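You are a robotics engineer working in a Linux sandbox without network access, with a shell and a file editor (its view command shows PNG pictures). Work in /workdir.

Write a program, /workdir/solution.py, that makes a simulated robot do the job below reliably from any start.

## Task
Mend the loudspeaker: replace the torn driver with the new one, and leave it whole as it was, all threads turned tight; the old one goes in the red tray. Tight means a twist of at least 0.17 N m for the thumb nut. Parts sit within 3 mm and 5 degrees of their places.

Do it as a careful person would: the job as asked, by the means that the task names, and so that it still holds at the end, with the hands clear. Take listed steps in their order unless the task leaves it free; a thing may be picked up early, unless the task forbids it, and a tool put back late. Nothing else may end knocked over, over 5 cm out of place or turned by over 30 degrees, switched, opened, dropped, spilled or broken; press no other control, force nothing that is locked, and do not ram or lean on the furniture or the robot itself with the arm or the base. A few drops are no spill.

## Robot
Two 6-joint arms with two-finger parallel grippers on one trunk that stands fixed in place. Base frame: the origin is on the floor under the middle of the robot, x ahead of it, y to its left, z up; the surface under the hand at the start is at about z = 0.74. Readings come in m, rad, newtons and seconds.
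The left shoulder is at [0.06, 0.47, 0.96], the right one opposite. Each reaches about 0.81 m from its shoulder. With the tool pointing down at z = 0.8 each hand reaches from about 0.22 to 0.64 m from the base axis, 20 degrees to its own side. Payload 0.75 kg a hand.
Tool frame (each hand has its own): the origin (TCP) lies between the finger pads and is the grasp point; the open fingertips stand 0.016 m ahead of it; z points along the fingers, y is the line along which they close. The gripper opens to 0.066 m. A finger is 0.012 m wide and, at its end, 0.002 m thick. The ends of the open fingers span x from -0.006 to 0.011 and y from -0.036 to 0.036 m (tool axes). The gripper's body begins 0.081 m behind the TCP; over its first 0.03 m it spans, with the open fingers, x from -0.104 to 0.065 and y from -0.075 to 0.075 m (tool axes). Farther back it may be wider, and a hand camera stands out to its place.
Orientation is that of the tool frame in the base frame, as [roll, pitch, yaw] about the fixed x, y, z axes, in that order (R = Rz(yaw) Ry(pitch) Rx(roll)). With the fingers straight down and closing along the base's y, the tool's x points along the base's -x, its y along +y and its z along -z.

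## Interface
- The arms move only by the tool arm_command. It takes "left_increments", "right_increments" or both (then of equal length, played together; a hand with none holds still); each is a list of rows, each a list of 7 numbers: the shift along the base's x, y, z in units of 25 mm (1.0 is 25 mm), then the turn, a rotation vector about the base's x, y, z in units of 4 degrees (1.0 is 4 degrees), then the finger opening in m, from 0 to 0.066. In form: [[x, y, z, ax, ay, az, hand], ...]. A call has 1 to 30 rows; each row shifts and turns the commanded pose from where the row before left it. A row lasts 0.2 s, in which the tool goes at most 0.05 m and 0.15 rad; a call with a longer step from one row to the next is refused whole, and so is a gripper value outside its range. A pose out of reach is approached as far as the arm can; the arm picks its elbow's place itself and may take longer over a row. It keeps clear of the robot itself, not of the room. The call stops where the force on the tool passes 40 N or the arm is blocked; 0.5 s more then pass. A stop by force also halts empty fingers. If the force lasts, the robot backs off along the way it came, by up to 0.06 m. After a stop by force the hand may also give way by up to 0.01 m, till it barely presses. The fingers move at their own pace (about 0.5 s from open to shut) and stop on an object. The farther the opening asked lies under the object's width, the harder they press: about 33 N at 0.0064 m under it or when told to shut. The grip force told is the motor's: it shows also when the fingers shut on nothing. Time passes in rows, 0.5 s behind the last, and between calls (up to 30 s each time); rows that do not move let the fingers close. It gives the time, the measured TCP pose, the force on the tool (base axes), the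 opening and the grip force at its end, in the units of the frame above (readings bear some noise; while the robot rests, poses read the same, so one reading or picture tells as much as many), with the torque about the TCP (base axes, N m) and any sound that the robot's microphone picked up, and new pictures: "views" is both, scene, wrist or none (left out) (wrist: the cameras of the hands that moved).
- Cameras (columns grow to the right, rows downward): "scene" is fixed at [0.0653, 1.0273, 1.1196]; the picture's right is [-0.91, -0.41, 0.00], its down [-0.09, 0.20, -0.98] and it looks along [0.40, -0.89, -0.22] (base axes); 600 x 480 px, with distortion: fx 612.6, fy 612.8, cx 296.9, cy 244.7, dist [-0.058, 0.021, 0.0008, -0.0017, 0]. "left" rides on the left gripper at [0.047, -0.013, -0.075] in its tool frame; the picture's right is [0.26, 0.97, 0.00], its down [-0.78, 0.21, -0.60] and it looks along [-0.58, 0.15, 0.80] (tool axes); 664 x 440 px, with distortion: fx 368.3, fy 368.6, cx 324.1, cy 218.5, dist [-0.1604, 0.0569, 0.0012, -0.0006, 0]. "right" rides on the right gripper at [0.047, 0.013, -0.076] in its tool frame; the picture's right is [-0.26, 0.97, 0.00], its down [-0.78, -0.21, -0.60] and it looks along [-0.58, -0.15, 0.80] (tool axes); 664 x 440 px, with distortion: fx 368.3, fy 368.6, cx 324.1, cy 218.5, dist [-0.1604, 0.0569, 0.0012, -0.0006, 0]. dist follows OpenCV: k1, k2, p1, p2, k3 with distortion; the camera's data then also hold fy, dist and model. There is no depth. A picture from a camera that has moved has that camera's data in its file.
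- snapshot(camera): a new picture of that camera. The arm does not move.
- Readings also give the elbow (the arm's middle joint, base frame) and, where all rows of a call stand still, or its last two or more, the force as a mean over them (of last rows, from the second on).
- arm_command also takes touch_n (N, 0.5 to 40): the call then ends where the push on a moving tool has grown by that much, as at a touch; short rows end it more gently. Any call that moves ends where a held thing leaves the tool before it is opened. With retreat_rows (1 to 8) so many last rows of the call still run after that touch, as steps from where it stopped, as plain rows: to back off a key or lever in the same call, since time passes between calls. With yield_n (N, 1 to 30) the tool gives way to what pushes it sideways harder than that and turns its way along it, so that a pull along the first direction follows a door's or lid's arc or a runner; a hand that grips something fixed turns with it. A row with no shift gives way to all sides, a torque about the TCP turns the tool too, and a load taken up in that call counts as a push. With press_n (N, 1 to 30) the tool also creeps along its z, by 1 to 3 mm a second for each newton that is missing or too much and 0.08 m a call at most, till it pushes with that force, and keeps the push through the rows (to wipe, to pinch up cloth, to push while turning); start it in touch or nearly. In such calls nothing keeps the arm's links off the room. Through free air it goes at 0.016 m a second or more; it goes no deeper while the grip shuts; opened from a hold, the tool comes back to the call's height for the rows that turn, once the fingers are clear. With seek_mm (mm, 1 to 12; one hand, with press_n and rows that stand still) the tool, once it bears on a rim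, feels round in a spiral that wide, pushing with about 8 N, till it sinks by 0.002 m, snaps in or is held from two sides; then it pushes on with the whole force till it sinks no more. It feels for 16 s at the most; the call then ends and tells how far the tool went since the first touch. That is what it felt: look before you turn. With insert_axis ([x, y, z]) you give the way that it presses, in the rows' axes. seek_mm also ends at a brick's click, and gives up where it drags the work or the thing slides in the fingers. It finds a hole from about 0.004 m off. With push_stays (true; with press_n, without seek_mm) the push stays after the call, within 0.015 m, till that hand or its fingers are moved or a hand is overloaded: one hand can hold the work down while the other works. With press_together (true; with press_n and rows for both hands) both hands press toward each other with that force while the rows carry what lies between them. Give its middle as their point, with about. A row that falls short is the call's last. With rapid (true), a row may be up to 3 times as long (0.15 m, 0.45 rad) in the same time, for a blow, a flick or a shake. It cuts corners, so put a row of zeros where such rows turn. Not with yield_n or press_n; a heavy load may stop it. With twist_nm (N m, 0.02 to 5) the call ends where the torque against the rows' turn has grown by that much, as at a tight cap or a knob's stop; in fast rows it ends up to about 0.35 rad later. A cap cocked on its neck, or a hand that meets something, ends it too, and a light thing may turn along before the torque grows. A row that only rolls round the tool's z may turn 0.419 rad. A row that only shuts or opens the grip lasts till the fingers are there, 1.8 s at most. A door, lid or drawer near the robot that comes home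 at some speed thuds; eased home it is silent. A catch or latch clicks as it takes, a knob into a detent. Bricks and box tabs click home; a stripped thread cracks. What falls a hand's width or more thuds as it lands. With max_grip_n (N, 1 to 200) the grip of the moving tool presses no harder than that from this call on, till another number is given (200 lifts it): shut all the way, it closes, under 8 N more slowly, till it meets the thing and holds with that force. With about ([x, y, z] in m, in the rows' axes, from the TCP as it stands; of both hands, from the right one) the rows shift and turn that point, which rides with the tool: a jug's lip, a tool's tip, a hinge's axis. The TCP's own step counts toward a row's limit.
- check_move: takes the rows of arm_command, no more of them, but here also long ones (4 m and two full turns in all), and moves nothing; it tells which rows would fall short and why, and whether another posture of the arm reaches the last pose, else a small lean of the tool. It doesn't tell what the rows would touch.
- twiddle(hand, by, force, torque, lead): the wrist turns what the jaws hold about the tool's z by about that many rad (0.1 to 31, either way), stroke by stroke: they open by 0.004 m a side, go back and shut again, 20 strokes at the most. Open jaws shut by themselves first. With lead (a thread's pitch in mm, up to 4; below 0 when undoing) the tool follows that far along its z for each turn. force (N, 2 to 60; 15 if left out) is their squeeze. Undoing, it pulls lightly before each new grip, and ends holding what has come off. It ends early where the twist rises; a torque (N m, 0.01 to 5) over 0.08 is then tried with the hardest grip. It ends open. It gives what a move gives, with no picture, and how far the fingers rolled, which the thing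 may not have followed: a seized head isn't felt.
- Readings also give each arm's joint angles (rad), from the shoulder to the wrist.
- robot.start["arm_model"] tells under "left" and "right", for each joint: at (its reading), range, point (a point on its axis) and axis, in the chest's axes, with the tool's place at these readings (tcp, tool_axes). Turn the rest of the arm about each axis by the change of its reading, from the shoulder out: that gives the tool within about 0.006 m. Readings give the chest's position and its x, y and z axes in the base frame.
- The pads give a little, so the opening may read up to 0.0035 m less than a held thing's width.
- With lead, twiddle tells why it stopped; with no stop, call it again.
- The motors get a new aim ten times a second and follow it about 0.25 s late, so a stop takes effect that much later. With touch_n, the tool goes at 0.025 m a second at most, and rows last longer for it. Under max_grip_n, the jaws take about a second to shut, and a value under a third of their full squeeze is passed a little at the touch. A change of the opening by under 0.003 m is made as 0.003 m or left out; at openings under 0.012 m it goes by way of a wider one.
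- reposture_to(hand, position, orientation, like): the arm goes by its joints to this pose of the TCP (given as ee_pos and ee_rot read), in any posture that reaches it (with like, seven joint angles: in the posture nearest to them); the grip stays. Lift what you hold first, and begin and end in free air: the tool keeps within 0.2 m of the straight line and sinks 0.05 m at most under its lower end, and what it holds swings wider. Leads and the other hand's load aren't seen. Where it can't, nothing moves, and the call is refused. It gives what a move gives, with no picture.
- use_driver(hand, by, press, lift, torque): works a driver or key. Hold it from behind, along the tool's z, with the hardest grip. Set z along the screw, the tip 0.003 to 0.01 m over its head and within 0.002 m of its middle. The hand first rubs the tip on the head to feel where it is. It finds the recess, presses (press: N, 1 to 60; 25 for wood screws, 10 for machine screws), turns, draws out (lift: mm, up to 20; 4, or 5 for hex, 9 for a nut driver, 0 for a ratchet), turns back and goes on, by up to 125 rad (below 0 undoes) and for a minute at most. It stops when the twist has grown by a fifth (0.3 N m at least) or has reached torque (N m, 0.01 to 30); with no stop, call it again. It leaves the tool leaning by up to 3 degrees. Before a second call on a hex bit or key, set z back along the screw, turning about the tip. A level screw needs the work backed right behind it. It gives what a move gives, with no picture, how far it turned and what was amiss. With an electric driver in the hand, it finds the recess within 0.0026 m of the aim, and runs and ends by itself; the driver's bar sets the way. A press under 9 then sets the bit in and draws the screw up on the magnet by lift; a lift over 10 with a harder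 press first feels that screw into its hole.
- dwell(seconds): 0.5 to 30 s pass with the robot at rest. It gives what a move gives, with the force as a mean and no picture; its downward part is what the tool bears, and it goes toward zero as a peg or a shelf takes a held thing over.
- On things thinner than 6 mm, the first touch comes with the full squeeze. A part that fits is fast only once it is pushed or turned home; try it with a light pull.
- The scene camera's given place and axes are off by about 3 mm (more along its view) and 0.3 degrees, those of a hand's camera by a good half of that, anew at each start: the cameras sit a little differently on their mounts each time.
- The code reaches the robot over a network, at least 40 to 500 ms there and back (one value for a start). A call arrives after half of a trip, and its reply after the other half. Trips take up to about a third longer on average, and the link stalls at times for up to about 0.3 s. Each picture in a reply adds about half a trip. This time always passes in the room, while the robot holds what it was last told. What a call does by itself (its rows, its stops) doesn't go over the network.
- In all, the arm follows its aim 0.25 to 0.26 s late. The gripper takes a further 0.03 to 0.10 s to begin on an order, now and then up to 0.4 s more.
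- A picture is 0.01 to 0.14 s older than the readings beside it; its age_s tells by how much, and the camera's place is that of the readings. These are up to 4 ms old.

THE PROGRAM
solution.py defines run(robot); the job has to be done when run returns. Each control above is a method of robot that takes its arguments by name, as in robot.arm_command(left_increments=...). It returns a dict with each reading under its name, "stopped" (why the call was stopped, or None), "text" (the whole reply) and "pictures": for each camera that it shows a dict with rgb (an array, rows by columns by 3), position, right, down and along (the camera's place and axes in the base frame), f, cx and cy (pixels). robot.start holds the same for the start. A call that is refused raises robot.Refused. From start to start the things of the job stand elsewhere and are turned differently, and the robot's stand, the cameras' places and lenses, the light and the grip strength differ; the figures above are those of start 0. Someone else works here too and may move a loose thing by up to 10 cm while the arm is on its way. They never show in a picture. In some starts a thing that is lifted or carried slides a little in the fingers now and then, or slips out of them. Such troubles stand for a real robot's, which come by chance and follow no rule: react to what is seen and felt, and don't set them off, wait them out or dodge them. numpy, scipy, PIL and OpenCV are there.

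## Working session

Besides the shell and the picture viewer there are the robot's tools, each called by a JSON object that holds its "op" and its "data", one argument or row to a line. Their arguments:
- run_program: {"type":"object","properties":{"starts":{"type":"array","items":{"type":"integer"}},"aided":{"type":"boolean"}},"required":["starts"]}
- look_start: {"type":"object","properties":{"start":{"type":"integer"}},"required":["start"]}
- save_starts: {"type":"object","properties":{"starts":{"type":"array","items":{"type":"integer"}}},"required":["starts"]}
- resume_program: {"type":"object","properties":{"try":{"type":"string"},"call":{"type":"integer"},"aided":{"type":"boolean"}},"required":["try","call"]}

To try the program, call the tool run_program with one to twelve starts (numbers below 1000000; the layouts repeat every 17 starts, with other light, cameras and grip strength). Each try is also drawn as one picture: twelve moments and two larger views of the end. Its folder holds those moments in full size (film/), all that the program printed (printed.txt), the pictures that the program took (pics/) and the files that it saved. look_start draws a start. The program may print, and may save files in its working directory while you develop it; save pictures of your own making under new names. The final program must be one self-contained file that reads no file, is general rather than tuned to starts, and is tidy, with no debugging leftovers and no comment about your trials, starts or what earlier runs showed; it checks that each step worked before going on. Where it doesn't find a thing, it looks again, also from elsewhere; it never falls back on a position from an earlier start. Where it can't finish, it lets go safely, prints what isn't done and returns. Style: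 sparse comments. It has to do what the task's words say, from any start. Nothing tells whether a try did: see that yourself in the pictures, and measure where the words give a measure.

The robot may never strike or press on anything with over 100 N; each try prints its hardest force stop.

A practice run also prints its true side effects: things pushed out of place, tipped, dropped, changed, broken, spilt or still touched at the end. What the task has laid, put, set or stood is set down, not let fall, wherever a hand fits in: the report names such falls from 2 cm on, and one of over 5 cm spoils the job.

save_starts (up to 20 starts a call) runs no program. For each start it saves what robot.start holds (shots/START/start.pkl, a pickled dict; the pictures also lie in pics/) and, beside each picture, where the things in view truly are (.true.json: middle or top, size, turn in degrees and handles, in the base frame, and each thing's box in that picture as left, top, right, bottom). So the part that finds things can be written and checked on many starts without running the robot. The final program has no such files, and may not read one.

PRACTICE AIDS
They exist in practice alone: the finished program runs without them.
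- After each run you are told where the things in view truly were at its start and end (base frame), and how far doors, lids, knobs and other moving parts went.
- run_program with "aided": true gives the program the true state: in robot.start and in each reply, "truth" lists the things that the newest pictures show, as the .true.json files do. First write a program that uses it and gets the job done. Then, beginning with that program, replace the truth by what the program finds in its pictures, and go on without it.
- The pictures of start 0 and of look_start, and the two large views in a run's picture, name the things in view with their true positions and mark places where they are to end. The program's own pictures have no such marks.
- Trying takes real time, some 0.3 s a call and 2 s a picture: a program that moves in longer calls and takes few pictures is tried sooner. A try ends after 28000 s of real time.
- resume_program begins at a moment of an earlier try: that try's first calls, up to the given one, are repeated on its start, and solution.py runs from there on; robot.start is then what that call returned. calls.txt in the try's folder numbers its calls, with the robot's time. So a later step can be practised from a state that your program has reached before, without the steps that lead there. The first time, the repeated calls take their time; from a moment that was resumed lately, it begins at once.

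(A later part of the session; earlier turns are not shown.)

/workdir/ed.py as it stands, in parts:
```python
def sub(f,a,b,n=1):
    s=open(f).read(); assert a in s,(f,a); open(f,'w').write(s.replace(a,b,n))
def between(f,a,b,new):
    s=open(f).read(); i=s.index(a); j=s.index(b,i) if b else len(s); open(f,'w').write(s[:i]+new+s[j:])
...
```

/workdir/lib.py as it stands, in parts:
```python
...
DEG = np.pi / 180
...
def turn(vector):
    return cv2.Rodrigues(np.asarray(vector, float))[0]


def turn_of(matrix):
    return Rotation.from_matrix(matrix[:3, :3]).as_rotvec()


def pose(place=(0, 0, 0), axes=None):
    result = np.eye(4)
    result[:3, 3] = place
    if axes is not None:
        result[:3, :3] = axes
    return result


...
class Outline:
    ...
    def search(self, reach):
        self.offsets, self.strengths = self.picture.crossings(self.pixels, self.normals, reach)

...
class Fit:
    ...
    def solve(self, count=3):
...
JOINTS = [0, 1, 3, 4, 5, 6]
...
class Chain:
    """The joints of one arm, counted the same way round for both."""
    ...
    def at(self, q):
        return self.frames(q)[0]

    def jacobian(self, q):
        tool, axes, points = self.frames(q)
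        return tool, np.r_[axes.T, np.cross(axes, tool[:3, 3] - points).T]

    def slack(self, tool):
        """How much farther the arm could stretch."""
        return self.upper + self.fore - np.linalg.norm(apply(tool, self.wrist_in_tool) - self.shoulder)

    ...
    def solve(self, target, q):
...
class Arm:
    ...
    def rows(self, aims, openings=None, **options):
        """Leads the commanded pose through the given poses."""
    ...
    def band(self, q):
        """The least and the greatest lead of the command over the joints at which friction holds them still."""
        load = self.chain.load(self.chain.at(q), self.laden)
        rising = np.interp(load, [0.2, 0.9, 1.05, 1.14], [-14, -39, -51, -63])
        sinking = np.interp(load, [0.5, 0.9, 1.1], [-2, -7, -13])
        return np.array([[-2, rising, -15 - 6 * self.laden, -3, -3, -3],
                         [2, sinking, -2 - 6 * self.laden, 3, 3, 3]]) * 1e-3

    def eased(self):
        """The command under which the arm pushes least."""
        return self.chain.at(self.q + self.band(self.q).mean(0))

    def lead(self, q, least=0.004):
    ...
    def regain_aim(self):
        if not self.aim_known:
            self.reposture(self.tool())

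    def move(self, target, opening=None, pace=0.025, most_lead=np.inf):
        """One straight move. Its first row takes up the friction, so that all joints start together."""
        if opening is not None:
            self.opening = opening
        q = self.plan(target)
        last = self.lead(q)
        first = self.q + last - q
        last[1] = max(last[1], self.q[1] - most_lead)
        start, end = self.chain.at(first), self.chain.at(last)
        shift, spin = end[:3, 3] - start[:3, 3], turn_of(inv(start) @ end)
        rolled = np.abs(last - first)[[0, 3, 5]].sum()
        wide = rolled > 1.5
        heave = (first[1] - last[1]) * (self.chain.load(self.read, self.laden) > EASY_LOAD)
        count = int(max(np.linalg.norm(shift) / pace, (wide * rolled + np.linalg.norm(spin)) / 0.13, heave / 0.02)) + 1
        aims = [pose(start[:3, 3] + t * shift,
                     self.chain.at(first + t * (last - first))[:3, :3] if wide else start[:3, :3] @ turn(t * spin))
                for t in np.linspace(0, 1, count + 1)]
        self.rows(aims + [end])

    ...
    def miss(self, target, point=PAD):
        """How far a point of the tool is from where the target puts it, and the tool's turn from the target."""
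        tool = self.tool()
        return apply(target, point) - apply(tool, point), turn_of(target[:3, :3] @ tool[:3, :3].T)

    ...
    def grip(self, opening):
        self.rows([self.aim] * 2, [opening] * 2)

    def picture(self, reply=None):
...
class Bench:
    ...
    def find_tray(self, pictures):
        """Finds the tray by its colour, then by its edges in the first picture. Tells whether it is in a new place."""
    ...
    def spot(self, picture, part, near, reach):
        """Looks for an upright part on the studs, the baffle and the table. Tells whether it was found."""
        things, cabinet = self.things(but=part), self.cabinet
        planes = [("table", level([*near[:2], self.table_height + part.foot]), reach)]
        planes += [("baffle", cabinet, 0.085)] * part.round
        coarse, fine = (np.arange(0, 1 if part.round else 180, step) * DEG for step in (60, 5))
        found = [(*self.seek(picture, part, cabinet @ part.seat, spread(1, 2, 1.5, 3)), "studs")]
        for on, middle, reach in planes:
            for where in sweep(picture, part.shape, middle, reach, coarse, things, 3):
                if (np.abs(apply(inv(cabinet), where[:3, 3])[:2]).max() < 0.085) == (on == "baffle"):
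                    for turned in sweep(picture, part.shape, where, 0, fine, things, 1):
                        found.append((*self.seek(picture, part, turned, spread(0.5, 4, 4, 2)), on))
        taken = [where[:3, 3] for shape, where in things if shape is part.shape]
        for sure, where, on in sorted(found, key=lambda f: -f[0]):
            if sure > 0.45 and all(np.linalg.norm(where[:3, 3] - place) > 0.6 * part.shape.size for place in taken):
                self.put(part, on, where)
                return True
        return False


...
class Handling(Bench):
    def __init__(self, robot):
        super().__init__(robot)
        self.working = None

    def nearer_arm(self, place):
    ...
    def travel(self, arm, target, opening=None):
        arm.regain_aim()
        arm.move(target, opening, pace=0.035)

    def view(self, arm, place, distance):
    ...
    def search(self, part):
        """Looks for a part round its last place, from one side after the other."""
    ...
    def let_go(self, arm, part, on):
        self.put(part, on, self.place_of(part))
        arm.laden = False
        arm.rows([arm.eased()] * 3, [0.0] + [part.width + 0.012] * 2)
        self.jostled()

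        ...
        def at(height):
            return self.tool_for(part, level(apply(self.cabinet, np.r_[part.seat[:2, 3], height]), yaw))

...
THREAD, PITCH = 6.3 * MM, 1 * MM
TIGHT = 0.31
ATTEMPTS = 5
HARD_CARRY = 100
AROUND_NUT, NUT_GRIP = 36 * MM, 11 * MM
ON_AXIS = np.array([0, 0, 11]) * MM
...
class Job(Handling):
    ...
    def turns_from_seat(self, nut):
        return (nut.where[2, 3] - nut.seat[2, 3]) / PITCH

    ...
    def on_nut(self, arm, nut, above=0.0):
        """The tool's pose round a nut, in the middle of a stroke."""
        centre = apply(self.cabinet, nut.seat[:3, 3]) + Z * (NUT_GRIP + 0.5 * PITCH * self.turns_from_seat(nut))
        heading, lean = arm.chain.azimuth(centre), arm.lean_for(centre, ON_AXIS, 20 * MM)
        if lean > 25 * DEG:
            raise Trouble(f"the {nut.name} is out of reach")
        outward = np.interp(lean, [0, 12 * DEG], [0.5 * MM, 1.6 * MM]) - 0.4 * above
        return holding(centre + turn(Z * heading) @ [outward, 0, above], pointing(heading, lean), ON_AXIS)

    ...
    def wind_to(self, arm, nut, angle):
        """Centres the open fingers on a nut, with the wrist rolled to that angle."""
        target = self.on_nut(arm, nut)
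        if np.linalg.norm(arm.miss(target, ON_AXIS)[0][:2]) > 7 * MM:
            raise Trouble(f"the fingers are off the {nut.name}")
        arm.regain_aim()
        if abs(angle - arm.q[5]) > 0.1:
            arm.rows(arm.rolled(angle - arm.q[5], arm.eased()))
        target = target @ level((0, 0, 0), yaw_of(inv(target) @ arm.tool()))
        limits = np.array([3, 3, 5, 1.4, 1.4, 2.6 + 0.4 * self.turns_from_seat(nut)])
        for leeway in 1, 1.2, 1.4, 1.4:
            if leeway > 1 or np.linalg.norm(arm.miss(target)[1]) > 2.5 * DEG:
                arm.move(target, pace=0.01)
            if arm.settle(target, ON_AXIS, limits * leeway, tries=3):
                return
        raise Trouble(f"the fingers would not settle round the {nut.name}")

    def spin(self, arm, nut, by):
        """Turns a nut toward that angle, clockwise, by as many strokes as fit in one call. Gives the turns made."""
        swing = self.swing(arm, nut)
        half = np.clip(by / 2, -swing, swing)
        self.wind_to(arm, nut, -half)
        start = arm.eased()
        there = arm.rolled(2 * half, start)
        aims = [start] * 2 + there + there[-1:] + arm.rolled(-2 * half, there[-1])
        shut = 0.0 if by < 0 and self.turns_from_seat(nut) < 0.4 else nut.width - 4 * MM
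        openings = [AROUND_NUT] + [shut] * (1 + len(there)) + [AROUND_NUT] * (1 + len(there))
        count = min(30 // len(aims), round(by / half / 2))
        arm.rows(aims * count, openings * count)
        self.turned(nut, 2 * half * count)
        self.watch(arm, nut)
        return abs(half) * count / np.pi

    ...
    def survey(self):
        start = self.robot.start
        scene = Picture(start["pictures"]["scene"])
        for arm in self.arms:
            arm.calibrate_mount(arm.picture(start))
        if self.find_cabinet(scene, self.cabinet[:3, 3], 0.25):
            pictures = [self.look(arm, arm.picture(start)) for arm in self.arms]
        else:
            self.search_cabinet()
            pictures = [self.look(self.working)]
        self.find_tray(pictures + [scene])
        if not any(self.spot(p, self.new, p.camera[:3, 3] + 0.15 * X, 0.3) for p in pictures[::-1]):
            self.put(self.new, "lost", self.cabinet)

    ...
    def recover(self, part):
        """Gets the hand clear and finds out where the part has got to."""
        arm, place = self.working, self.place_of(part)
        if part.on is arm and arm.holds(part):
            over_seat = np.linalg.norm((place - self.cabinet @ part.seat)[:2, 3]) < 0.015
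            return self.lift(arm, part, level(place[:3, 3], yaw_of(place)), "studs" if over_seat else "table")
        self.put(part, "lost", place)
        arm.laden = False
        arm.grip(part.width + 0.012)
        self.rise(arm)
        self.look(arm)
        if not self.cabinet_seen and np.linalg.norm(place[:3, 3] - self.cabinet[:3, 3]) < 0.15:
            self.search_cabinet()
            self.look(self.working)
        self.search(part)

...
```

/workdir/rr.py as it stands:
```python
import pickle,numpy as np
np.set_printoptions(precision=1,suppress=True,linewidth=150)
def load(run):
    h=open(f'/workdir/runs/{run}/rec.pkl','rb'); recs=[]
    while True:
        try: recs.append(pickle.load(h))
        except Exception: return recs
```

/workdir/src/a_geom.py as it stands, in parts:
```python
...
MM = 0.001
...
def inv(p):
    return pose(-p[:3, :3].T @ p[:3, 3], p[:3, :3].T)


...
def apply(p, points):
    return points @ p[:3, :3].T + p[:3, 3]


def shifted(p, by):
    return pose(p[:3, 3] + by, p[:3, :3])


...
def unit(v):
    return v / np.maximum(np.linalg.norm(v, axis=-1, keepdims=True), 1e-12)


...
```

```bash
cd /workdir && awk '/#440 /,/#535 /' runs/040_start30/log.txt | grep -a "#[0-9]* t\|lag\|=====" | sed 's/corr.*lag/lag/; s/miss.*lag/lag/; s/arm_ //; s/ F\[.*w/ w/; s/slack/s/; s/  */ /g' | awk '/^ #/{printf "\n%s",$0; next}{printf "%s",$0}' | cut -c1-150 | awk 'NR%2==0 || /=====/ || !/n1 /'
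```

```text
 #440 t650 r n28 d[-66.5 17.7 12.5] r64 -> [ 318.9 -455.8 942.9] w66.0 g0 lag [-1. -4. -9. 1. 3. -3.] s 288 load 0.30
 #442 t659 r n30 d[ -8.9 -75.4 -17.7] r59 -> [ 308.7 -530.4 929.6] w47.1 g0
 #443 t660 r n3 d[-0.5 -5.2 -1.1] r4 -> [ 307.9 -535.9 928.5] w47.1 g0 lag [ 0. 11. -6. 9. -9. -6.] s 305 load 0.29
 #445 t662 r n6 d[ 5.6 7.9 -130.9] r3 -> [ 313.6 -529.4 797.7] w47.1 g0 lag [ 8. 10. -8. 9. -3. -2.] s 352 load 0.39
 #447 t664 r n1 d[0.6 2.6 0. ] r4 -> [ 313.6 -526.3 797.4] w47.1 g0 lag [ 10. 9. -11. 1. -4. 5.]
 #448 t665 r n5 d[ 10.1 -3.4 -25.8] r1 -> [ 319.9 -526.6 770.7] w43.1 g0 lag [ 4. 10. -22. 1. -1. 6.] s 345 load 0.43
 #449 t666 r n1 d[ 0. -1.6 -4. ] r1 -> [ 320.1 -527.6 766.8] w43.1 g0 lag [ 5. 8. -19. 2. -7. 4.]
 #451 t667 r n1 d[-1.4 0.7 -2.1] r0 -> [ 318.5 -526.9 761.6] w42.8 g0
 #453 t669 r n1 d[-2.1 1.2 -1.1] r1 -> [ 317.9 -527.1 761.3] w43.4 g2 lag [ -0. 18. -14. -14. 7. 31.]
 #455 t670 r n1 d[-2. 0.9 0.1] r1 -> [ 318. -527.2 761.6] w43.7 g2 lag [-0. 18. -5. -8. 10. 22.]
 #456 t672 r n2 d[0. 0. 0.] r0 -> [ 317. -527. 761.4] w31.3 g34
 #457 t674 r n11 d[ 0.7 -10.2 178. ] r4 -> [ 308.9 -533. 928. ] w31.0 g33 lag [ 4. -12. -18. -0. -4. 10.] s 300 load 0.31
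 #459 t681 r n30 d[ 62.5 322.8 3.2] r41 -> [ 370.8 -216.5 935.2] w31.0 g33
 #460 t686 r n21 d[ 45. 222.2 3.7] r38 -> [416. 7.9 933.6] w31.0 g33 lag [ -8. 6. -38. -4. 5. -4.] s 21 load 0.91
 #463 t688 r n1 d[ 1.1 -1. -4.1] r1 -> [422.9 7.9 933.7] w31.0 g33 lag [-11. 9. -33. -2. 5. -13.]
 #465 t690 r n1 d[-0.1 -0.2 -4. ] r0 -> [422.8 7.1 927.1] w31.0 g33
 #468 t692 r n1 d[-0.1 -0.2 -4. ] r0 -> [422.7 6.4 920.5] w31.0 g33
 #471 t695 r n1 d[-0.1 -0.2 -4. ] r0 -> [421.6 5.9 910.9] w31.0 g33
 #473 t696 r n1 d[-0.2 -0.3 -4. ] r0 -> [421.8 6. 903.5] w31.0 g34
 #475 t698 r n1 d[-0.1 -0.2 -2. ] r0 -> [421.8 6. 902. ] w31.0 g33
 #477 t700 r n3 d[-5.8 3.7 17.5] r2 -> [417.4 3.6 899.8] w43.1 g0
 #478 t702 r n5 d[-3.4 -4.5 39.9] r1 -> [413.6 0.2 933.9] w43.1 g0 lag [ -7. -12. -59. 5. 16. -11.] s 20 load 0.91===== 11 screw_on right nut
 #480 t708 r n23 d[-54.5 -58.6 -17.4] r64 -> [358.8 -56.4 928.3] w40.0 g0 lag [ -9. -13. -23. 0. 3. -9.] s 67 load 0.80
 #483 t710 r n1 d[ 3.1 4.4 -1.1] r0 -> [365.5 -52.5 932. ] w40.0 g0 lag [ -9. 14. -36. 0. -1. -8.]
 #485 t713 r n7 d[ -5.6 -3. -58.5] r1 -> [361.3 -56.3 873.6] w36.9 g0 lag [ -5. 15. -23. -2. 0. -7.] s 78 load 0.82
 #487 t715 r n1 d[ 1.1 0.2 -2. ] r0 -> [364.4 -51.5 866.3] w36.9 g0 lag [ -8. 12. -23. -1. 1. -7.]
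 #489 t716 r n2 d[0. 0. 0.] r0 -> [362.5 -54.1 864.4] w23.6 g33
 #490 t718 r n5 d[-0.3 -3. 81.1] r3 -> [360.7 -57.8 926.9] w23.6 g32 lag [-12. -20. -28. -1. -2. -6.] s 65 load 0.81
 #492 t720 r n4 d[ 46.9 -3.9 -15.5] r1 -> [410.5 -64. 925.9] w23.6 g33 lag [ -5. 13. -38. 3. 0. -10.] s 45 load 0.85
 #495 t721 r n1 d[ 1.9 -1.6 -0. ] r0 -> [414.9 -61.7 922.7] w23.6 g33 lag [ -8. 13. -38. 1. -4. -3.]
 #497 t723 r n1 d[-1.2 -1.5 -4.1] r1 -> [416.6 -60.1 918.5] w23.6 g34 lag [ -8. 21. -39. 1. 12. -12.]
 #500 t725 r n1 d[2.9 3.4 0.1] r2 -> [416.2 -60.7 910.5] w23.6 g33 lag [ -7. 14. -39. -1. -5. -4.]
 #502 t726 r n1 d[-1.7 -2. -4. ] r1 -> [415.7 -60.3 905.3] w23.6 g33 lag [ -9. 21. -43. 0. 13. -4.]
 #504 t728 r n1 d[-0.6 -0.7 -2. ] r0 -> [415.5 -60.1 903.7] w23.6 g33 lag [ -9. 22. -38. 0. 12. -6.]
 #507 t730 r n3 d[-4.9 2.4 14.9] r2 -> [411.2 -61.4 899.2] w36.6 g0
 #508 t732 r n5 d[-4.4 -1.8 -2.1] r59 -> [408.4 -64.7 896.9] w36.6 g0
 #509 t733 r n1 d[ 8.8 2.4 17.4] r4 -> [414. -61.1 912.8] w36.6 g0 lag [ -6. -14. -33. 1. -2. -9.]
 #511 t734 r n1 d[ 0.1 -1.4 -10.1] r1 -> [415. -62.6 904.4] w36.6 g0 lag [ -8. 23. -43. 1. 10. -7.]
 #512 t741 r n26 d[-5.9 -0.3 13.7] r1 -> [409.1 -64.4 903.5] w35.7 g0
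 #514 t742 r n1 d[ 4.2 3.9 -3.8] r1 -> [411.5 -61.4 903.9] w35.7 g0 lag [ -8. 1. -38. -0. -5. -7.]
 #516 t744 r n1 d[-1. -2.5 -3.8] r1 -> [413.2 -60.2 903.7] w35.7 g0 lag [ -8. 14. -38. -0. 12. -9.]
 #517 t745 r n3 d[-3.1 -3.2 -3.5] r4 -> [409.6 -65.2 899.8] w35.7 g0 lag [ -9. 18. -49. 5. 14. -6.] s 48 load 0.86
 #518 t746 r n1 d[5.2 6.4 0.1] r2 -> [413.8 -59.9 899.6] w35.7 g0 lag [ -8. 16. -46. 4. 3. -9.]
 #520 t753 r n26 d[-6. -1.5 9.9] r1 -> [408.4 -61.6 900.2] w36.0 g0
 #523 t755 r n1 d[ 0.6 -1.6 -0. ] r1 -> [412.6 -62. 900.6] w36.0 g0 lag [ -7. -6. -35. 1. 9. -1.]
 #525 t763 r n26 d[-5.1 -1.7 1.2] r0 -> [406. -65.6 900.8] w36.0 g0
 #528 t771 r n26 d[-6.4 -3.1 0.1] r1 -> [402.7 -65.9 901.3] w36.0 g0
 #531 t773 r n1 d[ 0.2 -2.4 -3.4] r1 -> [406.7 -65.8 900.6] w36.0 g0 lag [ -7. -2. -34. -1. 9. -4.]
 #532 t780 r n26 d[-5.4 -0. 2.5] r0 -> [400.8 -68.5 900.4] w35.7 g0
 #534 t782 r n1 d[4.3 1.3 0.2] r1 -> [403.4 -66.5 900.8] w35.7 g0 lag [ -9. -7. -35. 1. -3. -10.]
```

```bash
cd /workdir && python3 - <<'E'
from rr import *
recs=load('040_start30')
for i in (440,442,443):
    print(i,recs[i][2]['text'][:900].split('truth')[0].replace('\n',' | ')); print()
E
python3 - <<'E'
import glob,re,numpy as np
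for f in sorted(glob.glob('/workdir/runs/03[8]*/log.txt')+glob.glob('/workdir/runs/040*/log.txt')):
    step=0; per={}
    for l in open(f,errors='ignore'):
        if l.startswith('====='): step=int(l.split()[1])
        m=re.search(r'corr.*lag \[([^\]]*)\]',l)
        if m and step in(0,1,11,12): per.setdefault(step,[]).append(np.array(m.group(1).split(),float))
    print(f.split('/')[3][4:],*[f'| {k}: q0 {np.median(v,0)[0]:.0f} q1 {np.min(v,0)[1]:.0f}..{np.max(v,0)[1]:.0f} q2 {np.percentile(v,15,0)[2]:.0f}..{np.percentile(v,85,0)[2]:.0f}' for k,v in per.items()])
E
```

```text
440 time_s: 649.9 | left_ee_pos: [0.2684, 0.3993, 1.0228] | left_ee_rot: [-3.136, -0.008, 2.894] | left_ft_force: [0.2, 0.2, -0.8] | left_ft_torque: [0.04, 0.01, -0.02] | left_gripper_width: 0.027 | left_grasp_force: 0.0 | left_joint angles: [0.321, -0.449, 0.0, 2.131, 0.007, 1.466, 0.072] | left_elbow: [-0.0129, 0.494, 1.2561] | right_ee_pos: [0.3189, -0.4558, 0.9429] | right_ee_rot: [-3.065, -0.002, -3.117] | right_ft_force: [2.7, 0.1, 0.2] | right_ft_torque: [0.04, -0.09, -0.02] | right_gripper_width: 0.066 | right_grasp_force: 0.0 | right_joint angles: [0.113, -0.237, 0.0, 2.232, -0.084, 1.157, 0.122] | right_elbow: [0.0469, -0.4711, 1.266] | right joints allow a turn about the tool's z of: [2.793, -3.142] | chest position: [0.0001, -0.0001, 0.9601] | chest axes: [[1.0, 0.0, 0.0], [0.0, 1.0, 0.0], [0.0, 0.0, 1.0]]

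442 time_s: 659.0 | left_ee_pos: [0.2683, 0.3993, 1.0229] | left_ee_rot: [-3.134, -0.007, 2.894] | left_ft_force: [0.3, -0.6, -0.8] | left_ft_torque: [0.02, 0.02, 0.01] | left_gripper_width: 0.027 | left_grasp_force: 0.0 | left_joint angles: [0.321, -0.45, 0.0, 2.133, 0.007, 1.466, 0.072] | left_elbow: [-0.0129, 0.494, 1.2561] | right_ee_pos: [0.3087, -0.5304, 0.9296] | right_ee_rot: [3.088, 0.253, -2.136] | right_ft_force: [0.4, -0.1, 1.3] | right_ft_torque: [0.01, 0.11, 0.01] | right_gripper_width: 0.0471 | right_grasp_force: 0.1 | right_joint angles: [-0.438, -0.225, 0.0, 2.292, 0.288, 1.112, -1.585] | right_elbow: [0.0519, -0.466, 1.2661] | right joints allow a turn about the tool's z of: [4.538, -1.396] | chest position: [0.0001, -0.0001, 0.9601] | chest axes: [[1.0, 0.0, 0.0], [0.0, 1.0, 0.0], [0.0, 0.0, 1.0]]

443 time_s: 660.1 | left_ee_pos: [0.2683, 0.3993, 1.0229] | left_ee_rot: [-3.134, -0.007, 2.894] | left_ft_force: [0.4, 0.2, -0.2] | left_ft_torque: [0.02, 0.01, 0.0] | left_gripper_width: 0.027 | left_grasp_force: 0.0 | left_joint angles: [0.321, -0.45, 0.0, 2.133, 0.007, 1.466, 0.072] | left_elbow: [-0.0129, 0.494, 1.2561] | right_ee_pos: [0.3079, -0.5359, 0.9285] | right_ee_rot: [3.115, 0.283, -2.07] | right_ft_force: [0.6, -0.4, 2.4] | right_ft_torque: [0.0, 0.07, -0.01] | right_gripper_width: 0.0471 | right_grasp_force: 0.1 | right_joint angles: [-0.478, -0.223, 0.0, 2.3, 0.316, 1.105, -1.702] | right_elbow: [0.0529, -0.4659, 1.266] | right joints allow a turn about the tool's z of: [4.712, -1.222] | chest position: [0.0001, -0.0001, 0.9601] | chest axes: [[1.0, 0.0, 0.0], [0.0, 1.0, 0.0], [0.0, 0.0, 1.0]]

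start1 | 0: q0 -0 q1 -38..-2 q2 -12..-3 | 1: q0 -4 q1 -44..-5 q2 -5..0 | 11: q0 0 q1 -39..-1 q2 -14..-8 | 12: q0 0 q1 -39..-3 q2 -18..-12
start11 | 0: q0 0 q1 -38..0 q2 -18..-9 | 1: q0 -2 q1 -6..-4 q2 -13..-10 | 11: q0 -4 q1 -38..-4 q2 -13..-8 | 12: q0 1 q1 -45..0 q2 -12..-1
start12 | 0: q0 0 q1 -40..-2 q2 -6..-2 | 1: q0 0 q1 -41..-6 q2 -5..1 | 11: q0 -2 q1 -40..6 q2 -28..-18 | 12: q0 -2 q1 -42..1 q2 -20..-6
start14 | 0: q0 0 q1 -41..1 q2 -17..-10 | 1: q0 -3 q1 -46..-4 q2 -4..0 | 11: q0 1 q1 -48..-1 q2 -5..4 | 12: q0 0 q1 -46..3 q2 -26..-14
start15 | 0: q0 0 q1 -41..-2 q2 -14..-6 | 1: q0 0 q1 -42..-1 q2 -12..-5 | 11: q0 0 q1 -41..4 q2 -26..-4 | 12: q0 0 q1 -52..2 q2 -13..6
start16 | 0: q0 -1 q1 -24..-9 q2 -3..-2 | 1: q0 0 q1 -54..-2 q2 -8..4 | 11: q0 1 q1 -62..5 q2 -9..10 | 12: q0 2 q1 -49..-3 q2 -6..3
start2 | 0: q0 -1 q1 -42..-3 q2 -9..2 | 1: q0 4 q1 -18..-3 q2 -10..0 | 11: q0 1 q1 -34..8 q2 -29..-21 | 12: q0 1 q1 -35..6 q2 -17..-6
start3 | 0: q0 0 q1 -45..2 q2 -16..0 | 1: q0 0 q1 -43..-5 q2 -5..-0 | 11: q0 2 q1 -42..-3 q2 -16..-12 | 12: q0 -1 q1 -42..-2 q2 -17..-5
start5 | 0: q0 -1 q1 -23..-0 q2 -19..-9 | 1: q0 -3 q1 -43..-4 q2 -7..-1 | 11: q0 0 q1 -42..1 q2 -4..3 | 12: q0 0 q1 -42..-3 q2 -9..-4
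start6 | 0: q0 -1 q1 -56..-5 q2 -3..11 | 1: q0 0 q1 -34..0 q2 -18..-8 | 11: q0 3 q1 -38..-7 q2 -13..-3 | 12: q0 0 q1 -67..-6 q2 18..52
start7 | 0: q0 -0 q1 -42..-5 q2 -6..-1 | 1: q0 -0 q1 -40..-3 q2 -8..-4 | 11: q0 5 q1 -48..-2 q2 -7..2 | 12: q0 2 q1 -46..-2 q2 -4..2
start8 | 0: q0 -1 q1 -46..-3 q2 -12..-4 | 1: q0 -3 q1 -43..-1 q2 -13..-5 | 11: q0 4 q1 -34..3 q2 -15..-6 | 12: q0 2 q1 -42..2 q2 -15..-5
start18 | 0: q0 0 q1 -46..-4 q2 -7..6 | 1: q0 -3 q1 -39..-5 q2 -12..-8 | 11: q0 -3 q1 -44..5 q2 -4..8 | 12: q0 0 q1 -43..2 q2 -25..-14
start20 | 0: q0 2 q1 -41..4 q2 -18..-9 | 1: q0 -2 q1 -42..-11 q2 -8..-1 | 11: q0 -0 q1 -44..-0 q2 -12..-7 | 12: q0 -0 q1 -39..0 q2 -12..1
start22 | 0: q0 -2 q1 -47..-3 q2 -13..4 | 1: q0 -3 q1 -21..-4 q2 -8..-4 | 11: q0 -3 q1 -40..-4 q2 -6..-1 | 12: q0 -1 q1 -38..4 q2 -27..-11
start23 | 0: q0 0 q1 -44..1 q2 -13..-5 | 1: q0 0 q1 -37..-2 q2 -12..-7 | 11: q0 0 q1 -50..-6 q2 -9..-1 | 12: q0 0 q1 -42..-2 q2 -15..-5
start24 | 0: q0 -2 q1 -22..-5 q2 -9..-4 | 1: q0 0 q1 -43..-1 q2 -9..-3 | 11: q0 4 q1 -35..-1 q2 -8..0 | 12: q0 3 q1 -50..-4 q2 -5..3
start25 | 0: q0 -1 q1 -52..0 q2 -11..1 | 1: q0 -4 q1 -45..-4 q2 -11..-7 | 11: q0 0 q1 -42..-2 q2 -6..6 | 12: q0 0 q1 -45..-0 q2 -14..1
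start26 | 0: q0 2 q1 -38..-3 q2 -13..-4 | 1: q0 0 q1 -47..-2 q2 -13..7 | 11: q0 -2 q1 -41..-5 q2 -16..-10 | 12: q0 0 q1 -47..-1 q2 -13..-4
start27 | 0: q0 -0 q1 -8..-3 q2 -9..-7 | 1: q0 -1 q1 -45..-4 q2 -3..10
start30 | 0: q0 3 q1 -24..-1 q2 -9..-4 | 1: q0 -4 q1 -37..-2 q2 -10..-4 | 11: q0 -8 q1 -14..23 q2 -40..-30 | 12: q0 0 q1 -52..-7 q2 6..22
start31 | 0: q0 5 q1 -42..-2 q2 -16..-4 | 1: q0 -3 q1 -41..-3 q2 -8..0 | 11: q0 -2 q1 -42..-2 q2 -10..-3 | 12: q0 -1 q1 -54..1 q2 -16..4
start32 | 0: q0 -2 q1 -39..-1 q2 -12..-3 | 1: q0 0 q1 -43..-1 q2 -26..-14 | 11: q0 2 q1 -48..-3 q2 -9..4 | 12: q0 1 q1 -13..-2 q2 -13..-3
start33 | 0: q0 2 q1 -24..-3 q2 -10..-4 | 1: q0 1 q1 -45..-5 q2 -11..-1 | 11: q0 -4 q1 -50..-2 q2 -18..1 | 12: q0 -6 q1 -44..-4 q2 -9..-4
```

```bash
cd /workdir && cat > lags.sh <<'E'
# usage: lags.sh run fromstep tostep
awk "/^===== $2 /,/^=== CHECKPOINT $3 /" /workdir/runs/$1/log.txt | grep -a "#[0-9]* t\|lag\|=====" | sed 's/corr.*lag/lag/; s/miss.*lag/lag/; s/arm_ //; s/ F\[.*w/ w/; s/slack/s/; s/  */ /g' | awk '/^ #/{printf "\n%s",$0; next}{printf "%s",$0}' | cut -c1-150 | grep -av " n1 " | grep -a "lag\|repo\|====="
E
sh lags.sh 038_start6 12 12 | head -24; echo; sh lags.sh 040_start30 12 12 | head -14; echo; sh lags.sh 038_start2 10 11 | head -24
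```

```text
===== 12 screw_on left nut
 #491 t881 l n15 d[ 153.6 -388.5 -87.1] r30 -> [424.5 10.2 927.6] w40.8 g0 lag [ -1. -20. 6. -4. -17. -2.] s 44 load 0.87
 #493 t883 l n7 d[ 0.2 0.3 -54.2] r1 -> [426. 8.2 879.8] w36.9 g0 lag [ -1. -20. 26. -7. -26. -11.] s 52 load 0.88
 #496 t887 l n5 d[ 3.7 -1. 82.7] r2 -> [427.5 10.7 928.1] w24.0 g33 lag [ -2. -54. 19. -5. -27. -12.] s 36 load 0.88
 #498 t889 l n7 d[ 47. 6.5 -17.9] r31 -> [475. 17.2 924.7] w24.0 g32 lag [ 1. -25. 11. 6. -16. 2.] s 13 load 0.93
 #528 t922 l n5 d[-10.4 11.3 26.2] r1 -> [465.6 28. 929.6] w35.7 g0 lag [ 1. -59. 31. -3. -16. -3.] s 11 load 0.93
 #530 t924 l n6 d[-16.2 7. -1.6] r23 -> [449.8 36.8 929.6] w65.7 g0 lag [ -2. -54. 24. -5. -22. 3.] s 39 load 0.87
 #532 t926 l n3 d[13.3 -4.7 12.1] r1 -> [459.8 30.7 954.8] w39.6 g0 lag [ 4. -28. 20. -3. -25. -2.] s 20 load 0.90
 #534 t928 l n3 d[ 7.5 -5.8 -41.8] r1 -> [466.8 23.7 914.7] w39.6 g0 lag [ 7. -28. 26. -0. -23. -2.] s 19 load 0.92
 #536 t930 l n4 d[ 11.6 -11.3 -6.1] r3 -> [477.8 14.9 906.7] w39.6 g0 lag [ 5. -27. 21. 0. -29. -2.] s 15 load 0.94
 #584 t1016 l n5 d[-13.9 15. 59. ] r2 -> [463.4 36. 931. ] w35.7 g0 lag [ -1. -51. 19. -3. -19. -4.] s 13 load 0.92
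 #586 t1018 l n5 d[-10.1 2.6 -1.5] r20 -> [454. 39.4 930. ] w65.7 g0 lag [ -2. -48. 14. -2. -19. -3.] s 39 load 0.87
 #588 t1020 l n3 d[14.8 -4.7 10.7] r1 -> [467.3 34. 954.2] w39.9 g0 lag [ 1. -24. 14. 1. -23. -3.] s 21 load 0.90
 #590 t1022 l n3 d[ 10.5 -11. -31.2] r1 -> [477.7 23.5 922.6] w39.9 g0 lag [ 1. -29. 23. 1. -30. -2.] s 18 load 0.92
 #592 t1024 l n4 d[ 1.7 -2.6 -30.1] r1 -> [481.1 20.1 897.4] w39.6 g0 lag [ -1. -26. 32. -2. -29. -10.] s 18 load 0.94
 #634 t1111 l n5 d[-19.5 20.7 32.7] r2 -> [464.3 42.1 928.9] w36.3 g0 lag [ -1. -59. 27. -3. -23. -3.] s 11 load 0.93
 #636 t1113 l n5 d[-6.5 -1.7 -1.4] r21 -> [458.5 40.3 929.1] w66.0 g0 lag [ -1. -54. 22. -1. -22. -1.] s 36 load 0.88
 #638 t1115 l n3 d[12.6 -4.9 9.8] r1 -> [470. 37.2 952.6] w39.9 g0 lag [ -0. -12. -11. 3. -5. -3.] s 23 load 0.89
 #640 t1116 l n3 d[ 9.2 -11.5 -31.5] r0 -> [479.7 26.3 921.2] w39.9 g0 lag [ -2. -22. 9. 0. -20. -7.] s 19 load 0.92
 #642 t1118 l n4 d[ 6.6 -7.8 -17. ] r1 -> [485.3 18.9 903.7] w39.9 g0 lag [ -1. -30. 25. 2. -37. -5.] s 15 load 0.94
 #689 t1189 l n5 d[-13.5 14. 32.9] r0 -> [477.6 32.9 931. ] w35.7 g0 lag [ 1. -73. 60. -3. -44. -3.] s 10 load 0.93
 #691 t1191 l n5 d[-13.6 8.5 -2.4] r17 -> [463.4 42.4 930.1] w65.7 g0 lag [ 2. -52. 22. 4. -25. 5.] s 37 load 0.88
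 #693 t1193 l n3 d[12.9 -6.2 9.1] r0 -> [474.3 37.9 952.9] w39.9 g0 lag [ 2. -6. -19. 2. -1. -2.] s 24 load 0.89
 #695 t1194 l n3 d[ 11.3 -10. -30.7] r1 -> [484.5 28.3 921.1] w39.9 g0 lag [ 3. -14. -7. 3. -16. 0.] s 20 load 0.92

===== 12 screw_on left nut
 #605 t876 l n13 d[ 132.4 -345.3 -93.2] r34 -> [400.5 55.4 924.5] w41.2 g0 lag [ -1. -9. -12. -1. 4. -2.] s 52 load 0.84
 #607 t878 l n7 d[ -1.5 0.7 -54.2] r1 -> [400.1 55.8 876.4] w37.2 g0 lag [-2. -5. -1. 1. -4. -3.] s 63 load 0.85
 #611 t882 l n5 d[ 0.7 -0.4 77.3] r2 -> [399.7 55.5 926.1] w23.9 g33 lag [ -1. -41. -6. 0. -4. -3.] s 48 load 0.84
 #613 t884 l n4 d[ 45.7 -9. -16.2] r1 -> [448.1 45.3 924.6] w23.9 g33 lag [ -2. -29. 25. 3. -18. -0.] s 13 load 0.92
 #631 t898 l n3 d[ 0.5 -1.5 3.3] r3 -> [444.6 46.5 904.7] w36.9 g0 lag [ -1. -45. 11. 1. -13. -2.] s 21 load 0.92
 #663 t982 l n3 d[0.6 0.9 2.8] r3 -> [450.8 46.1 901.8] w35.7 g0 lag [ -1. -54. 28. -1. -20. -4.] s 17 load 0.92
 #667 t986 l n3 d[-0.5 2.2 -0.9] r1 -> [449.4 48.4 898. ] w35.7 g0 lag [ -3. -43. 7. -3. -5. -8.] s 20 load 0.92
 #687 t1005 l n4 d[-2.4 2.6 37.6] r1 -> [445.7 48.5 931. ] w36.3 g0 lag [ 2. -46. -1. -3. -4. 1.] s 12 load 0.92

===== 10 put_on guard
 #314 t672 r n25 d[125.9 -65. -81.9] r47 -> [ 380.8 -461.7 933.7] w46.8 g0 lag [ -5. -2. -20. 3. 3. -2.] s 263 load 0.39
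 #316 t676 r n6 d[ -2.8 -3.6 -139.2] r2 -> [ 380.6 -467.8 801.1] w46.8 g0 lag [ 3. 4. -5. 11. -9. 0.] s 304 load 0.48
 #319 t680 r n5 d[ 9. -0.2 -24.3] r1 -> [ 389. -464.4 773.7] w42.9 g0 lag [ 4. -3. -16. -10. 2. 11.] s 299 load 0.51
 #325 t690 r n11 d[ -1.8 1.2 177.5] r2 -> [ 381.4 -464.4 934.1] w30.9 g33 lag [ 1. -21. -18. -0. 4. 7.] s 256 load 0.41
 #328 t701 r n12 d[ 8.8 127. -0.3] r21 -> [415.3 -6.5 928.8] w30.9 g33 lag [ 1. -1. -31. -1. 8. 4.] s 21 load 0.91
 #345 t724 r n5 d[-2.1 -0.6 34.9] r1 -> [412. -9.9 926.9] w42.9 g0 lag [ 1. -19. -53. -2. 20. -3.] s 21 load 0.91===== 11 screw_on right nut
 #347 t730 r n11 d[-52.9 -63.6 -7.7] r61 -> [360.1 -70.4 927.8] w39.9 g0 lag [ -2. -27. -18. 3. 11. 1.] s 73 load 0.79
 #350 t734 r n7 d[ -1.2 -2.6 -52.9] r2 -> [359.8 -70.2 877.9] w36.9 g0 lag [ -3. 7. -25. -0. 9. 3.] s 86 load 0.80
 #354 t740 r n5 d[-1.7 -0.9 74.7] r2 -> [361. -70.4 925.9] w23.4 g33 lag [ 1. -27. -37. -1. 19. 0.] s 74 load 0.79
 #356 t743 r n4 d[ 52.4 -2.6 -14.7] r15 -> [412.3 -72. 926.4] w23.4 g33 lag [ -0. 4. -39. -3. 14. 4.] s 47 load 0.84
 #439 t903 r n4 d[-0.1 0. 41.5] r2 -> [407.1 -75. 933.4] w36.0 g0 lag [ 6. -25. -31. -3. 8. 7.] s 65 load 0.81
 #441 t906 r n6 d[-16.2 -7.5 -12.1] r29 -> [392.1 -82.2 937.2] w66.0 g0 lag [ 6. 5. -32. -1. 11. 8.] s 60 load 0.81
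 #443 t909 r n3 d[ 4.2 -10. 37.4] r2 -> [396. -89.7 958.4] w39.9 g0 lag [ 2. -26. -34. -0. 18. 2.] s 57 load 0.80
 #445 t912 r n4 d[ 10. 13.4 -45.8] r1 -> [404.8 -78. 927.2] w39.9 g0 lag [ 2. -1. -28. 0. 5. 7.] s 54 load 0.83
 #447 t914 r n5 d[ 3.8 4.8 -21.3] r1 -> [408.4 -73.1 907.6] w39.9 g0 lag [ 2. 1. -26. -1. 4. 4.] s 52 load 0.85
 #477 t954 r n4 d[-1.6 -1.7 26. ] r0 -> [406. -76.3 932.4] w36.3 g0 lag [ 3. -23. -42. -1. 17. 1.] s 52 load 0.83
```

```bash
cd /workdir && cat > t37.py <<'E'
import sys
from lib import *
from rr import *
def track(run):
    recs=load(run); st=recs[0][2]
    chest=pose(st["chest position"], Rotation.from_matrix(np.array(st["chest axes"]).T).as_matrix())
    ch={s:Chain(st['arm_model'][s],chest) for s in('left','right')}
    aim={'left':None,'right':None}; out=[]
    for i,(name,k,r) in enumerate(recs):
        if name not in('arm_command','reposture_to'): continue
        s=k.get('hand') or ('left' if 'left_increments' in k else 'right'); far=0
        if name=='reposture_to': aim[s]=pose(k['position'],Rotation.from_euler('xyz',k['orientation']).as_matrix())
        elif aim[s] is not None:
            R=np.array(k[s+'_increments']); far=np.linalg.norm(R[:,:3].sum(0))*25
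            for row in R: aim[s]=pose(aim[s][:3,3]+row[:3]*.025,turn(row[3:6]*4*DEG)@aim[s][:3,:3])
        if r['stopped']: aim[s]=None
        if aim[s] is None: out.append((i,s,'stop',None,0,0)); continue
        read=pose(r[s+"_ee_pos"],Rotation.from_euler("xyz", r[s+"_ee_rot"]).as_matrix())
        q=ch[s].solve(read,np.array(r[s+"_joint angles"])[JOINTS]*ch[s].signs)
        J=ch[s].jacobian(q)[1]; d=np.r_[turn_of(aim[s][:3,:3]@read[:3,:3].T),(aim[s]-read)[:3,3]]
        mid=np.array([0,-20,-8,0,0,0])*1e-3; sd=np.array([3,15,6,4,4,4])*1e-3
        C=J@np.diag(sd**2)@J.T; C[3:,3:]+=np.diag([1,1,1e-8])
        w=np.linalg.solve(C,d-J@mid)
        out.append((i,s,name,w[3:5]*1e3,far,q[2]))
    return out
if __name__=='__main__':
  for run in sys.argv[1:]:
    o=track(run)
    for side in 'left','right':
        seg=[]; txt=''
        def flush():
            global txt,seg
            if seg: txt+=' (%d: %.0f %.0f)'%(len(seg),*np.median(seg,0)); seg=[]
        for i,s,name,w,far,q2 in o:
            if name=='stop': flush(); txt+=' STOP'+s[0]; continue
            if s!=side: continue
            if name=='reposture_to': flush(); txt+=f' R{i}'
            elif far>110: flush(); txt+=f' m{i}'
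            seg.append(w)
        flush(); print(run,side,txt,'\n')
E
python3 t37.py 040_start30 038_start6
```

```text
040_start30 left  R2 (1: 1 0) m3 (40: 1 1) R63 (1: -2 1) m159 (13: -0 0) R176 (1: -1 1) m200 (11: -0 0) m213 (2: -1 1) m217 (7: 0 -1) R226 (1: -2 -0) m328 (30: -1 0) R365 (1: -2 2) m394 (29: 1 1) R432 (1: -1 0) m605 (66: -1 1) R688 (1: -1 -0) 

040_start30 right  R1 (1: -1 -1) m64 (48: 1 -1) m132 (1: -1 -2) m134 (10: 2 -1) m146 (1: -1 -3) m147 (1: -3 -1) m149 (7: -1 0) m157 (1: 1 0) R158 (1: -1 0) m177 (17: 1 -0) R199 (1: -1 0) m227 (1: -1 -2) m229 (10: -0 -1) m240 (1: -0 0) m242 (70: 0 -0) R327 (1: -2 -1) m366 (21: 1 -0) R393 (1: -1 -2) m433 (1: 2 -3) m435 (2: -2 -1) m438 (4: 1 -1) m445 (11: 3 -0) m457 (1: 3 0) m459 (1: 3 1) m460 (117: 5 -0) R604 (1: -2 -2) R689 (1: 0 0) 

038_start6 left  R2 (1: 1 1) m3 (60: -1 1) R89 (1: -2 1) m195 (17: -1 -1) R216 (1: -2 2) m235 (11: 1 1) m248 (2: -3 3) m252 (9: 1 1) R263 (1: -3 0) m330 (23: -0 -0) R359 (1: -2 1) STOPr STOPr STOPr m491 (210: -3 1) R749 (1: -2 -0) 

038_start6 right  R1 (1: -0 -2) m90 (50: -0 1) m168 (1: -3 2) m170 (9: -1 -0) m181 (2: -3 -1) m184 (8: -1 0) m193 (1: 1 -1) R194 (1: -2 -0) m217 (12: 0 -1) R234 (1: -1 -1) m264 (1: -0 -2) m266 (7: -1 -1) m274 (1: 0 0) m276 (43: -0 -0) R329 (1: -2 0) m360 (1: 1 -1) m362 (6: 1 -0) STOPr STOPr STOPr R373 (3: 0 0) m378 (11: 1 -0) m390 (1: 2 0) m392 (77: -1 1) R490 (1: -1 0) R750 (1: -0 1) 
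```

```bash
cd /workdir && for f in runs/03[4-8]*/log.txt runs/040*/log.txt; do awk -v r=$(basename $(dirname $f)) '/^=====/{s=$2" "$3} /held thing left|has left the fingers/ && !/^PRINT Trying again, as the (left|right) arm/ {sub(/.*arm_ /,""); sub(/ -> .*stopped/," stopped"); print r, s, substr($0,1,70)}' $f; done
```

```text
034_start1 10 screw_on r n29 d[1.2 1.  1.4] r1 {'twist_nm': 0.12} stopped in row 15 (right ha
034_start1 11 screw_on l n29 d[ 0.4 -2.7  1. ] r1  stopped in row 6 (left hand): the held thi
034_start1 11 screw_on l n29 d[ 1.4 -0.8  1.3] r2  stopped in row 5 (left hand): the held thi
034_start1 11 screw_on l n29 d[ 2.7 -1.9 20.4] r2 {'twist_nm': 0.12} stopped in row 3 (left h
034_start10 10 screw_on r n29 d[ 5.1 -2.1 -2.2] r0 {'twist_nm': 0.12} stopped in row 3 (right 
034_start13 10 screw_on r n5 d[ 0.3  1.  75.6] r2  stopped in row 5 (right hand): the held thi
034_start15 1 take_off_nut r n29 d[ 2.  -0.1 12. ] r1  stopped in row 7 (right hand): the held th
034_start15 1 take_off_nut r n29 d[ 0.7 -0.8 -8.8] r1  stopped in row 7 (right hand): the held th
034_start15 1 take_off_nut r n29 d[ -1.4  -0.5 -12.5] r1  stopped in row 6 (right hand): the held
034_start15 1 take_off_nut r n29 d[ 0.1 -0.3 -0.5] r0  stopped in row 6 (right hand): the held th
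034_start16 10 screw_on l n29 d[ 1.2 -1.1 -2.8] r1 {'twist_nm': 0.12} stopped in row 5 (left h
034_start16 10 screw_on l n29 d[ 0.4 -0.   2.9] r0 {'twist_nm': 0.12} stopped in row 5 (left h
034_start3 0 take_off_nut l n29 d[1.3 0.9 2.5] r0  stopped in row 13 (left hand): the held thing
034_start3 0 take_off_nut l n29 d[ 0.4 -0.  13.2] r1  stopped in row 14 (left hand): the held th
034_start3 0 take_off_nut l n29 d[ 0.1 -2.8  0.6] r1  stopped in row 6 (left hand): the held thi
034_start3 0 take_off_nut l n29 d[-1.  -2.7  0.5] r2  stopped in row 2 (left hand): the held thi
034_start3 0 take_off_nut l n29 d[ 1.5 -1.8  2.1] r1  stopped in row 14 (left hand): the held th
034_start3 0 take_off_nut l n29 d[ 0.2 -0.   2.7] r0  stopped in row 7 (left hand): the held thi
034_start3 9 put_on r n11 d[  2.7  -0.9 180.5] r2  stopped in row 11 (right hand): the hel
034_start4 11 screw_on l n17 d[ 5.2 -5.8 22.9] r3 {'twist_nm': 0.12} stopped in row 2 (left h
034_start6 0 take_off_nut l n29 d[ 0.8 -0.7  3.6] r1  stopped in row 6 (left hand): the held thi
034_start6 6 put_on r n11 d[  4.6  -4.4 183.7] r2  stopped in row 7 (right hand): the held
034_start6 11 screw_on l n29 d[ 0.3  0.4 -0.2] r0 {'twist_nm': 0.12} stopped in row 15 (left 
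034_start6 11 screw_on l n29 d[  0.4   0.4 -11.2] r1 {'twist_nm': 0.12} stopped in row 6 (lef
034_start6 11 screw_on l n29 d[ 0.1 -0.4  0.2] r1  stopped in row 2 (left hand): the held thi
034_start6 11 screw_on l n29 d[-0.3 -3.3 15.2] r2 {'twist_nm': 0.12} stopped in row 13 (left 
034_start8 0 take_off_nut r n29 d[0.1 0.5 3.7] r0  stopped in row 6 (right hand): the held thing
034_start8 0 take_off_nut r n29 d[ 0.  -0.5  3.2] r0  stopped in row 6 (right hand): the held th
034_start8 0 take_off_nut r n29 d[ -0.3  -2.9 -12.2] r2  stopped in row 6 (right hand): the held
035_start3  l n29 d[ -2.2   0.8 -11. ] r1  stopped in row 7 (left hand): the held 
035_start3  l n29 d[-0.9  1.8 -9.5] r1  stopped in row 7 (left hand): the held thi
035_start3  l n29 d[ -1.2   1.8 -10.6] r2  stopped in row 13 (left hand): the held
035_start8  r n29 d[-0.8  1.1 -8. ] r1  stopped in row 6 (right hand): the held th
035_start8  r n29 d[ 0.5 -1.4 -8.3] r1  stopped in row 14 (right hand): the held t
035_start8  r n29 d[-0.2 -0.2 -9.5] r1  stopped in row 12 (right hand): the held t
036_start3  l n4 d[0. 0. 0.] r77  stopped in row 3 (left hand): the held thing lef
037_start15 undo right r n28 d[-0.8 -1.3 -7.7] r1  stopped in row 24 (right hand): the held t
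037_start15 undo right PRINT TROUBLE the right arm fell short: stopped in row 24 (right hand)
038_start6 10 put_on r n11 d[ -1.   -3.5 176.9] r2  stopped in row 5 (right hand): the held
040_start24 1 take_off_nut r n26 d[1.5 0.4 0.3] r0  stopped in row 5 (right hand): the held thing
040_start24 11 screw_on r n26 d[ 3.  -0.2 11.5] r1  stopped in row 2 (right hand): the held th
040_start24 11 screw_on r n26 d[ 1.2 -0.8 10.3] r1  stopped in row 4 (right hand): the held th
```

```bash
cd /workdir && cp -r src src_040 && cat ed.py && python3 - <<'E'
from ed import *
sub(D,'''        """The command under which the arm pushes least."""
        return self.chain.at(self.q + self.band(self.q).mean(0))
''','''        """The command under which the arm pushes least. It errs downward, as a grip tends to lift the hand."""
        low, high = self.band(self.q)
        return self.chain.at(self.q + low + (high - low) * [0.5, 0.7, 0.7, 0.5, 0.5, 0.5])
''')
sub(D,'''        self.rows([self.aim] * 2, [opening] * 2)
''','''        self.rows([self.eased()] * 3, [self.opening, opening, opening])
''')
between(D,'''        aims = [pose(start[:3, 3] + t * shift,''','''        self.rows(aims + [end])''','''        aims = []
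        for t in np.linspace(0, 1, count + 1):
            straight = start[:3, :3] @ turn(t * spin)
            axes = self.chain.at(first + t * (last - first))[:3, :3] if wide else straight
            dip = 0.08 * np.linalg.norm((axes @ straight.T)[2, :2])
            aims.append(pose(start[:3, 3] + t * shift + Z * dip, axes))
''')
sub(D,'''        """One straight move. Its first row takes up the friction, so that all joints start together."""
''','''        """One straight move. Its first row takes up the friction, so that all joints start together.

        A wide turn follows the joints. That tilts the hand on the way, so it is lifted by what a held part may dip.
        """
''')
sub(J,'''        arm.regain_aim()
        arm.move(target, opening, pace=0.035)
''','''        """The reckoned command strays a little, so it is set anew before the arm stretches out."""
        arm.aim_known &= arm.chain.slack(arm.read) < arm.chain.slack(target) + 0.1
        arm.regain_aim()
        arm.move(target, opening, pace=0.035)
''')
sub(J,'''        arm.rows([arm.eased()] * 3, [0.0] + [part.width + 0.012] * 2)
''','''        arm.grip(part.width + 0.012)
''')
sub(J,'ATTEMPTS = 5','ATTEMPTS = 8')
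sub(J,'Z * (NUT_GRIP + 0.5 * PITCH * self.turns_from_seat(nut))','Z * (NUT_GRIP + 0.25 * PITCH * self.turns_from_seat(nut))')
sub(J,'2.6 + 0.4 * self.turns_from_seat(nut)','2.6 + 0.25 * self.turns_from_seat(nut)')
sub(J,'''        start = arm.eased()
        there''','''        high = -arm.miss(self.on_nut(arm, nut), ON_AXIS * Z)[0][2]
        start = shifted(arm.eased(), self.homeward(nut) - Z * np.clip(high, 0, 3 * MM))
        there''')
sub(J,'''    def spin(self, arm, nut, by):''','''    def homeward(self, nut):
        """A small pull on a stud, against the cabinet's wandering under the strokes."""
        back = ((self.home - self.cabinet) @ nut.seat)[:3, 3] * [1, 1, 0]
        return unit(back) * np.interp(np.linalg.norm(back), [6 * MM, 16 * MM], [0, 3 * MM])

    def spin(self, arm, nut, by):''')
sub(J,'''        self.find_tray(pictures + [scene])
''','''        self.home = self.cabinet
        self.find_tray(pictures + [scene])
''')
sub(J,'''        self.working = None
''','''        self.working, self.home = None, self.cabinet
''')
sub(E,'''                if (np.abs(apply(inv(cabinet), where[:3, 3])[:2]).max() < 0.085) == (on == "baffle"):
''','''                out = apply(inv(cabinet), where[:3, 3])[:2]
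                if (np.abs(out).max() < 0.085) == (on == "baffle") and np.linalg.norm(out) > 0.052:
''')
E
grep -n "def unit" -A2 src/a_geom.py; sed -n '/def cabinet_shape/,/^def /p;/def driver_shape/,/^def /p' src/b_shapes.py; cat v/sol_all.py v/sol_nuts.py; python3 build.py
```

```text
def sub(f,a,b,n=1):
    s=open(f).read(); assert a in s,(f,a); open(f,'w').write(s.replace(a,b,n))
def between(f,a,b,new):
    s=open(f).read(); i=s.index(a); j=s.index(b,i) if b else len(s); open(f,'w').write(s[:i]+new+s[j:])
A,B,C,D,E,J=['src/'+n for n in('a_geom.py','b_shapes.py','c_vision.py','d_arm.py','e_bench.py','f_job.py')]
67:def unit(v):
68-    return v / np.maximum(np.linalg.norm(v, axis=-1, keepdims=True), 1e-12)
69-
def cabinet_shape():
    """Origin in the middle of the baffle, the studs along y, the label toward -x."""
    s = Shape(130)
    s.box(-85, 85, -85, 85, -CABINET_HEIGHT, 0, hole=(0, 0, 47), weight=0)
    s.rectangle(-85, 85, -85, 85, 0)
    s.rectangle(-85, 85, -85, 85, -8.5, 0.3)
    s.rectangle(-85, 85, -85, 85, -CABINET_HEIGHT, 0.3)
    s.rectangle(-78.8, -67.5, -25.5, 25.5, 0.4)
    for a in -1, 1:
        s.tube(0, a * STUD_Y, 0, 3, 0, 42.5, ends=(True, False))
        s.circle(0, a * STUD_Y, 43.8, 2)
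        for b in -1, 1:
            s.circle(77 * a, 77 * b, 0.3, 1.8)
            s.line((85 * a, 85 * b, 0), (85 * a, 85 * b, -CABINET_HEIGHT), 0.5)
    return s


def driver_shape():
def driver_shape():
    """Origin in the middle of the flange's underside, the ears along y."""
    s = Shape(80)
    s.tube(0, 0, 38, 56, 0.5, 4)
    s.box(-11, 11, 50, 77.3, 0.5, 4, hole=(0, STUD_Y, 4))
    s.box(-11, 11, -77.3, -50, 0.5, 4, hole=(0, -STUD_Y, 4))
    s.merge()
    s.circle(0, 0, 4.2, 45)
    s.tube(0, 0, 0, 10.1, -16, 12, ends=(False, True))
    s.tube(0, 0, 0, 6, 12, 17, weight=0)
    s.circle(0, 0, 20.5, 3)
    return s


def guard_shape():
import sys; sys.path.insert(0,'/workdir')
from harness import *
def run(robot): go(*begin(robot))
import sys; sys.path.insert(0,'/workdir')
from harness import *
def run(robot):
    rec,b=begin(robot)
    try:
        for nut in b.nuts:
            say('===== undo',nut.name); b.undo(nut); rec.show('nut','cab')
            say('===== do_up',nut.name); b.do_up(nut); rec.show('nut','cab')
        both('DONE')
    except Trouble as t: both('TROUBLE',t)
    for a in b.arms: b.rest(a)
```

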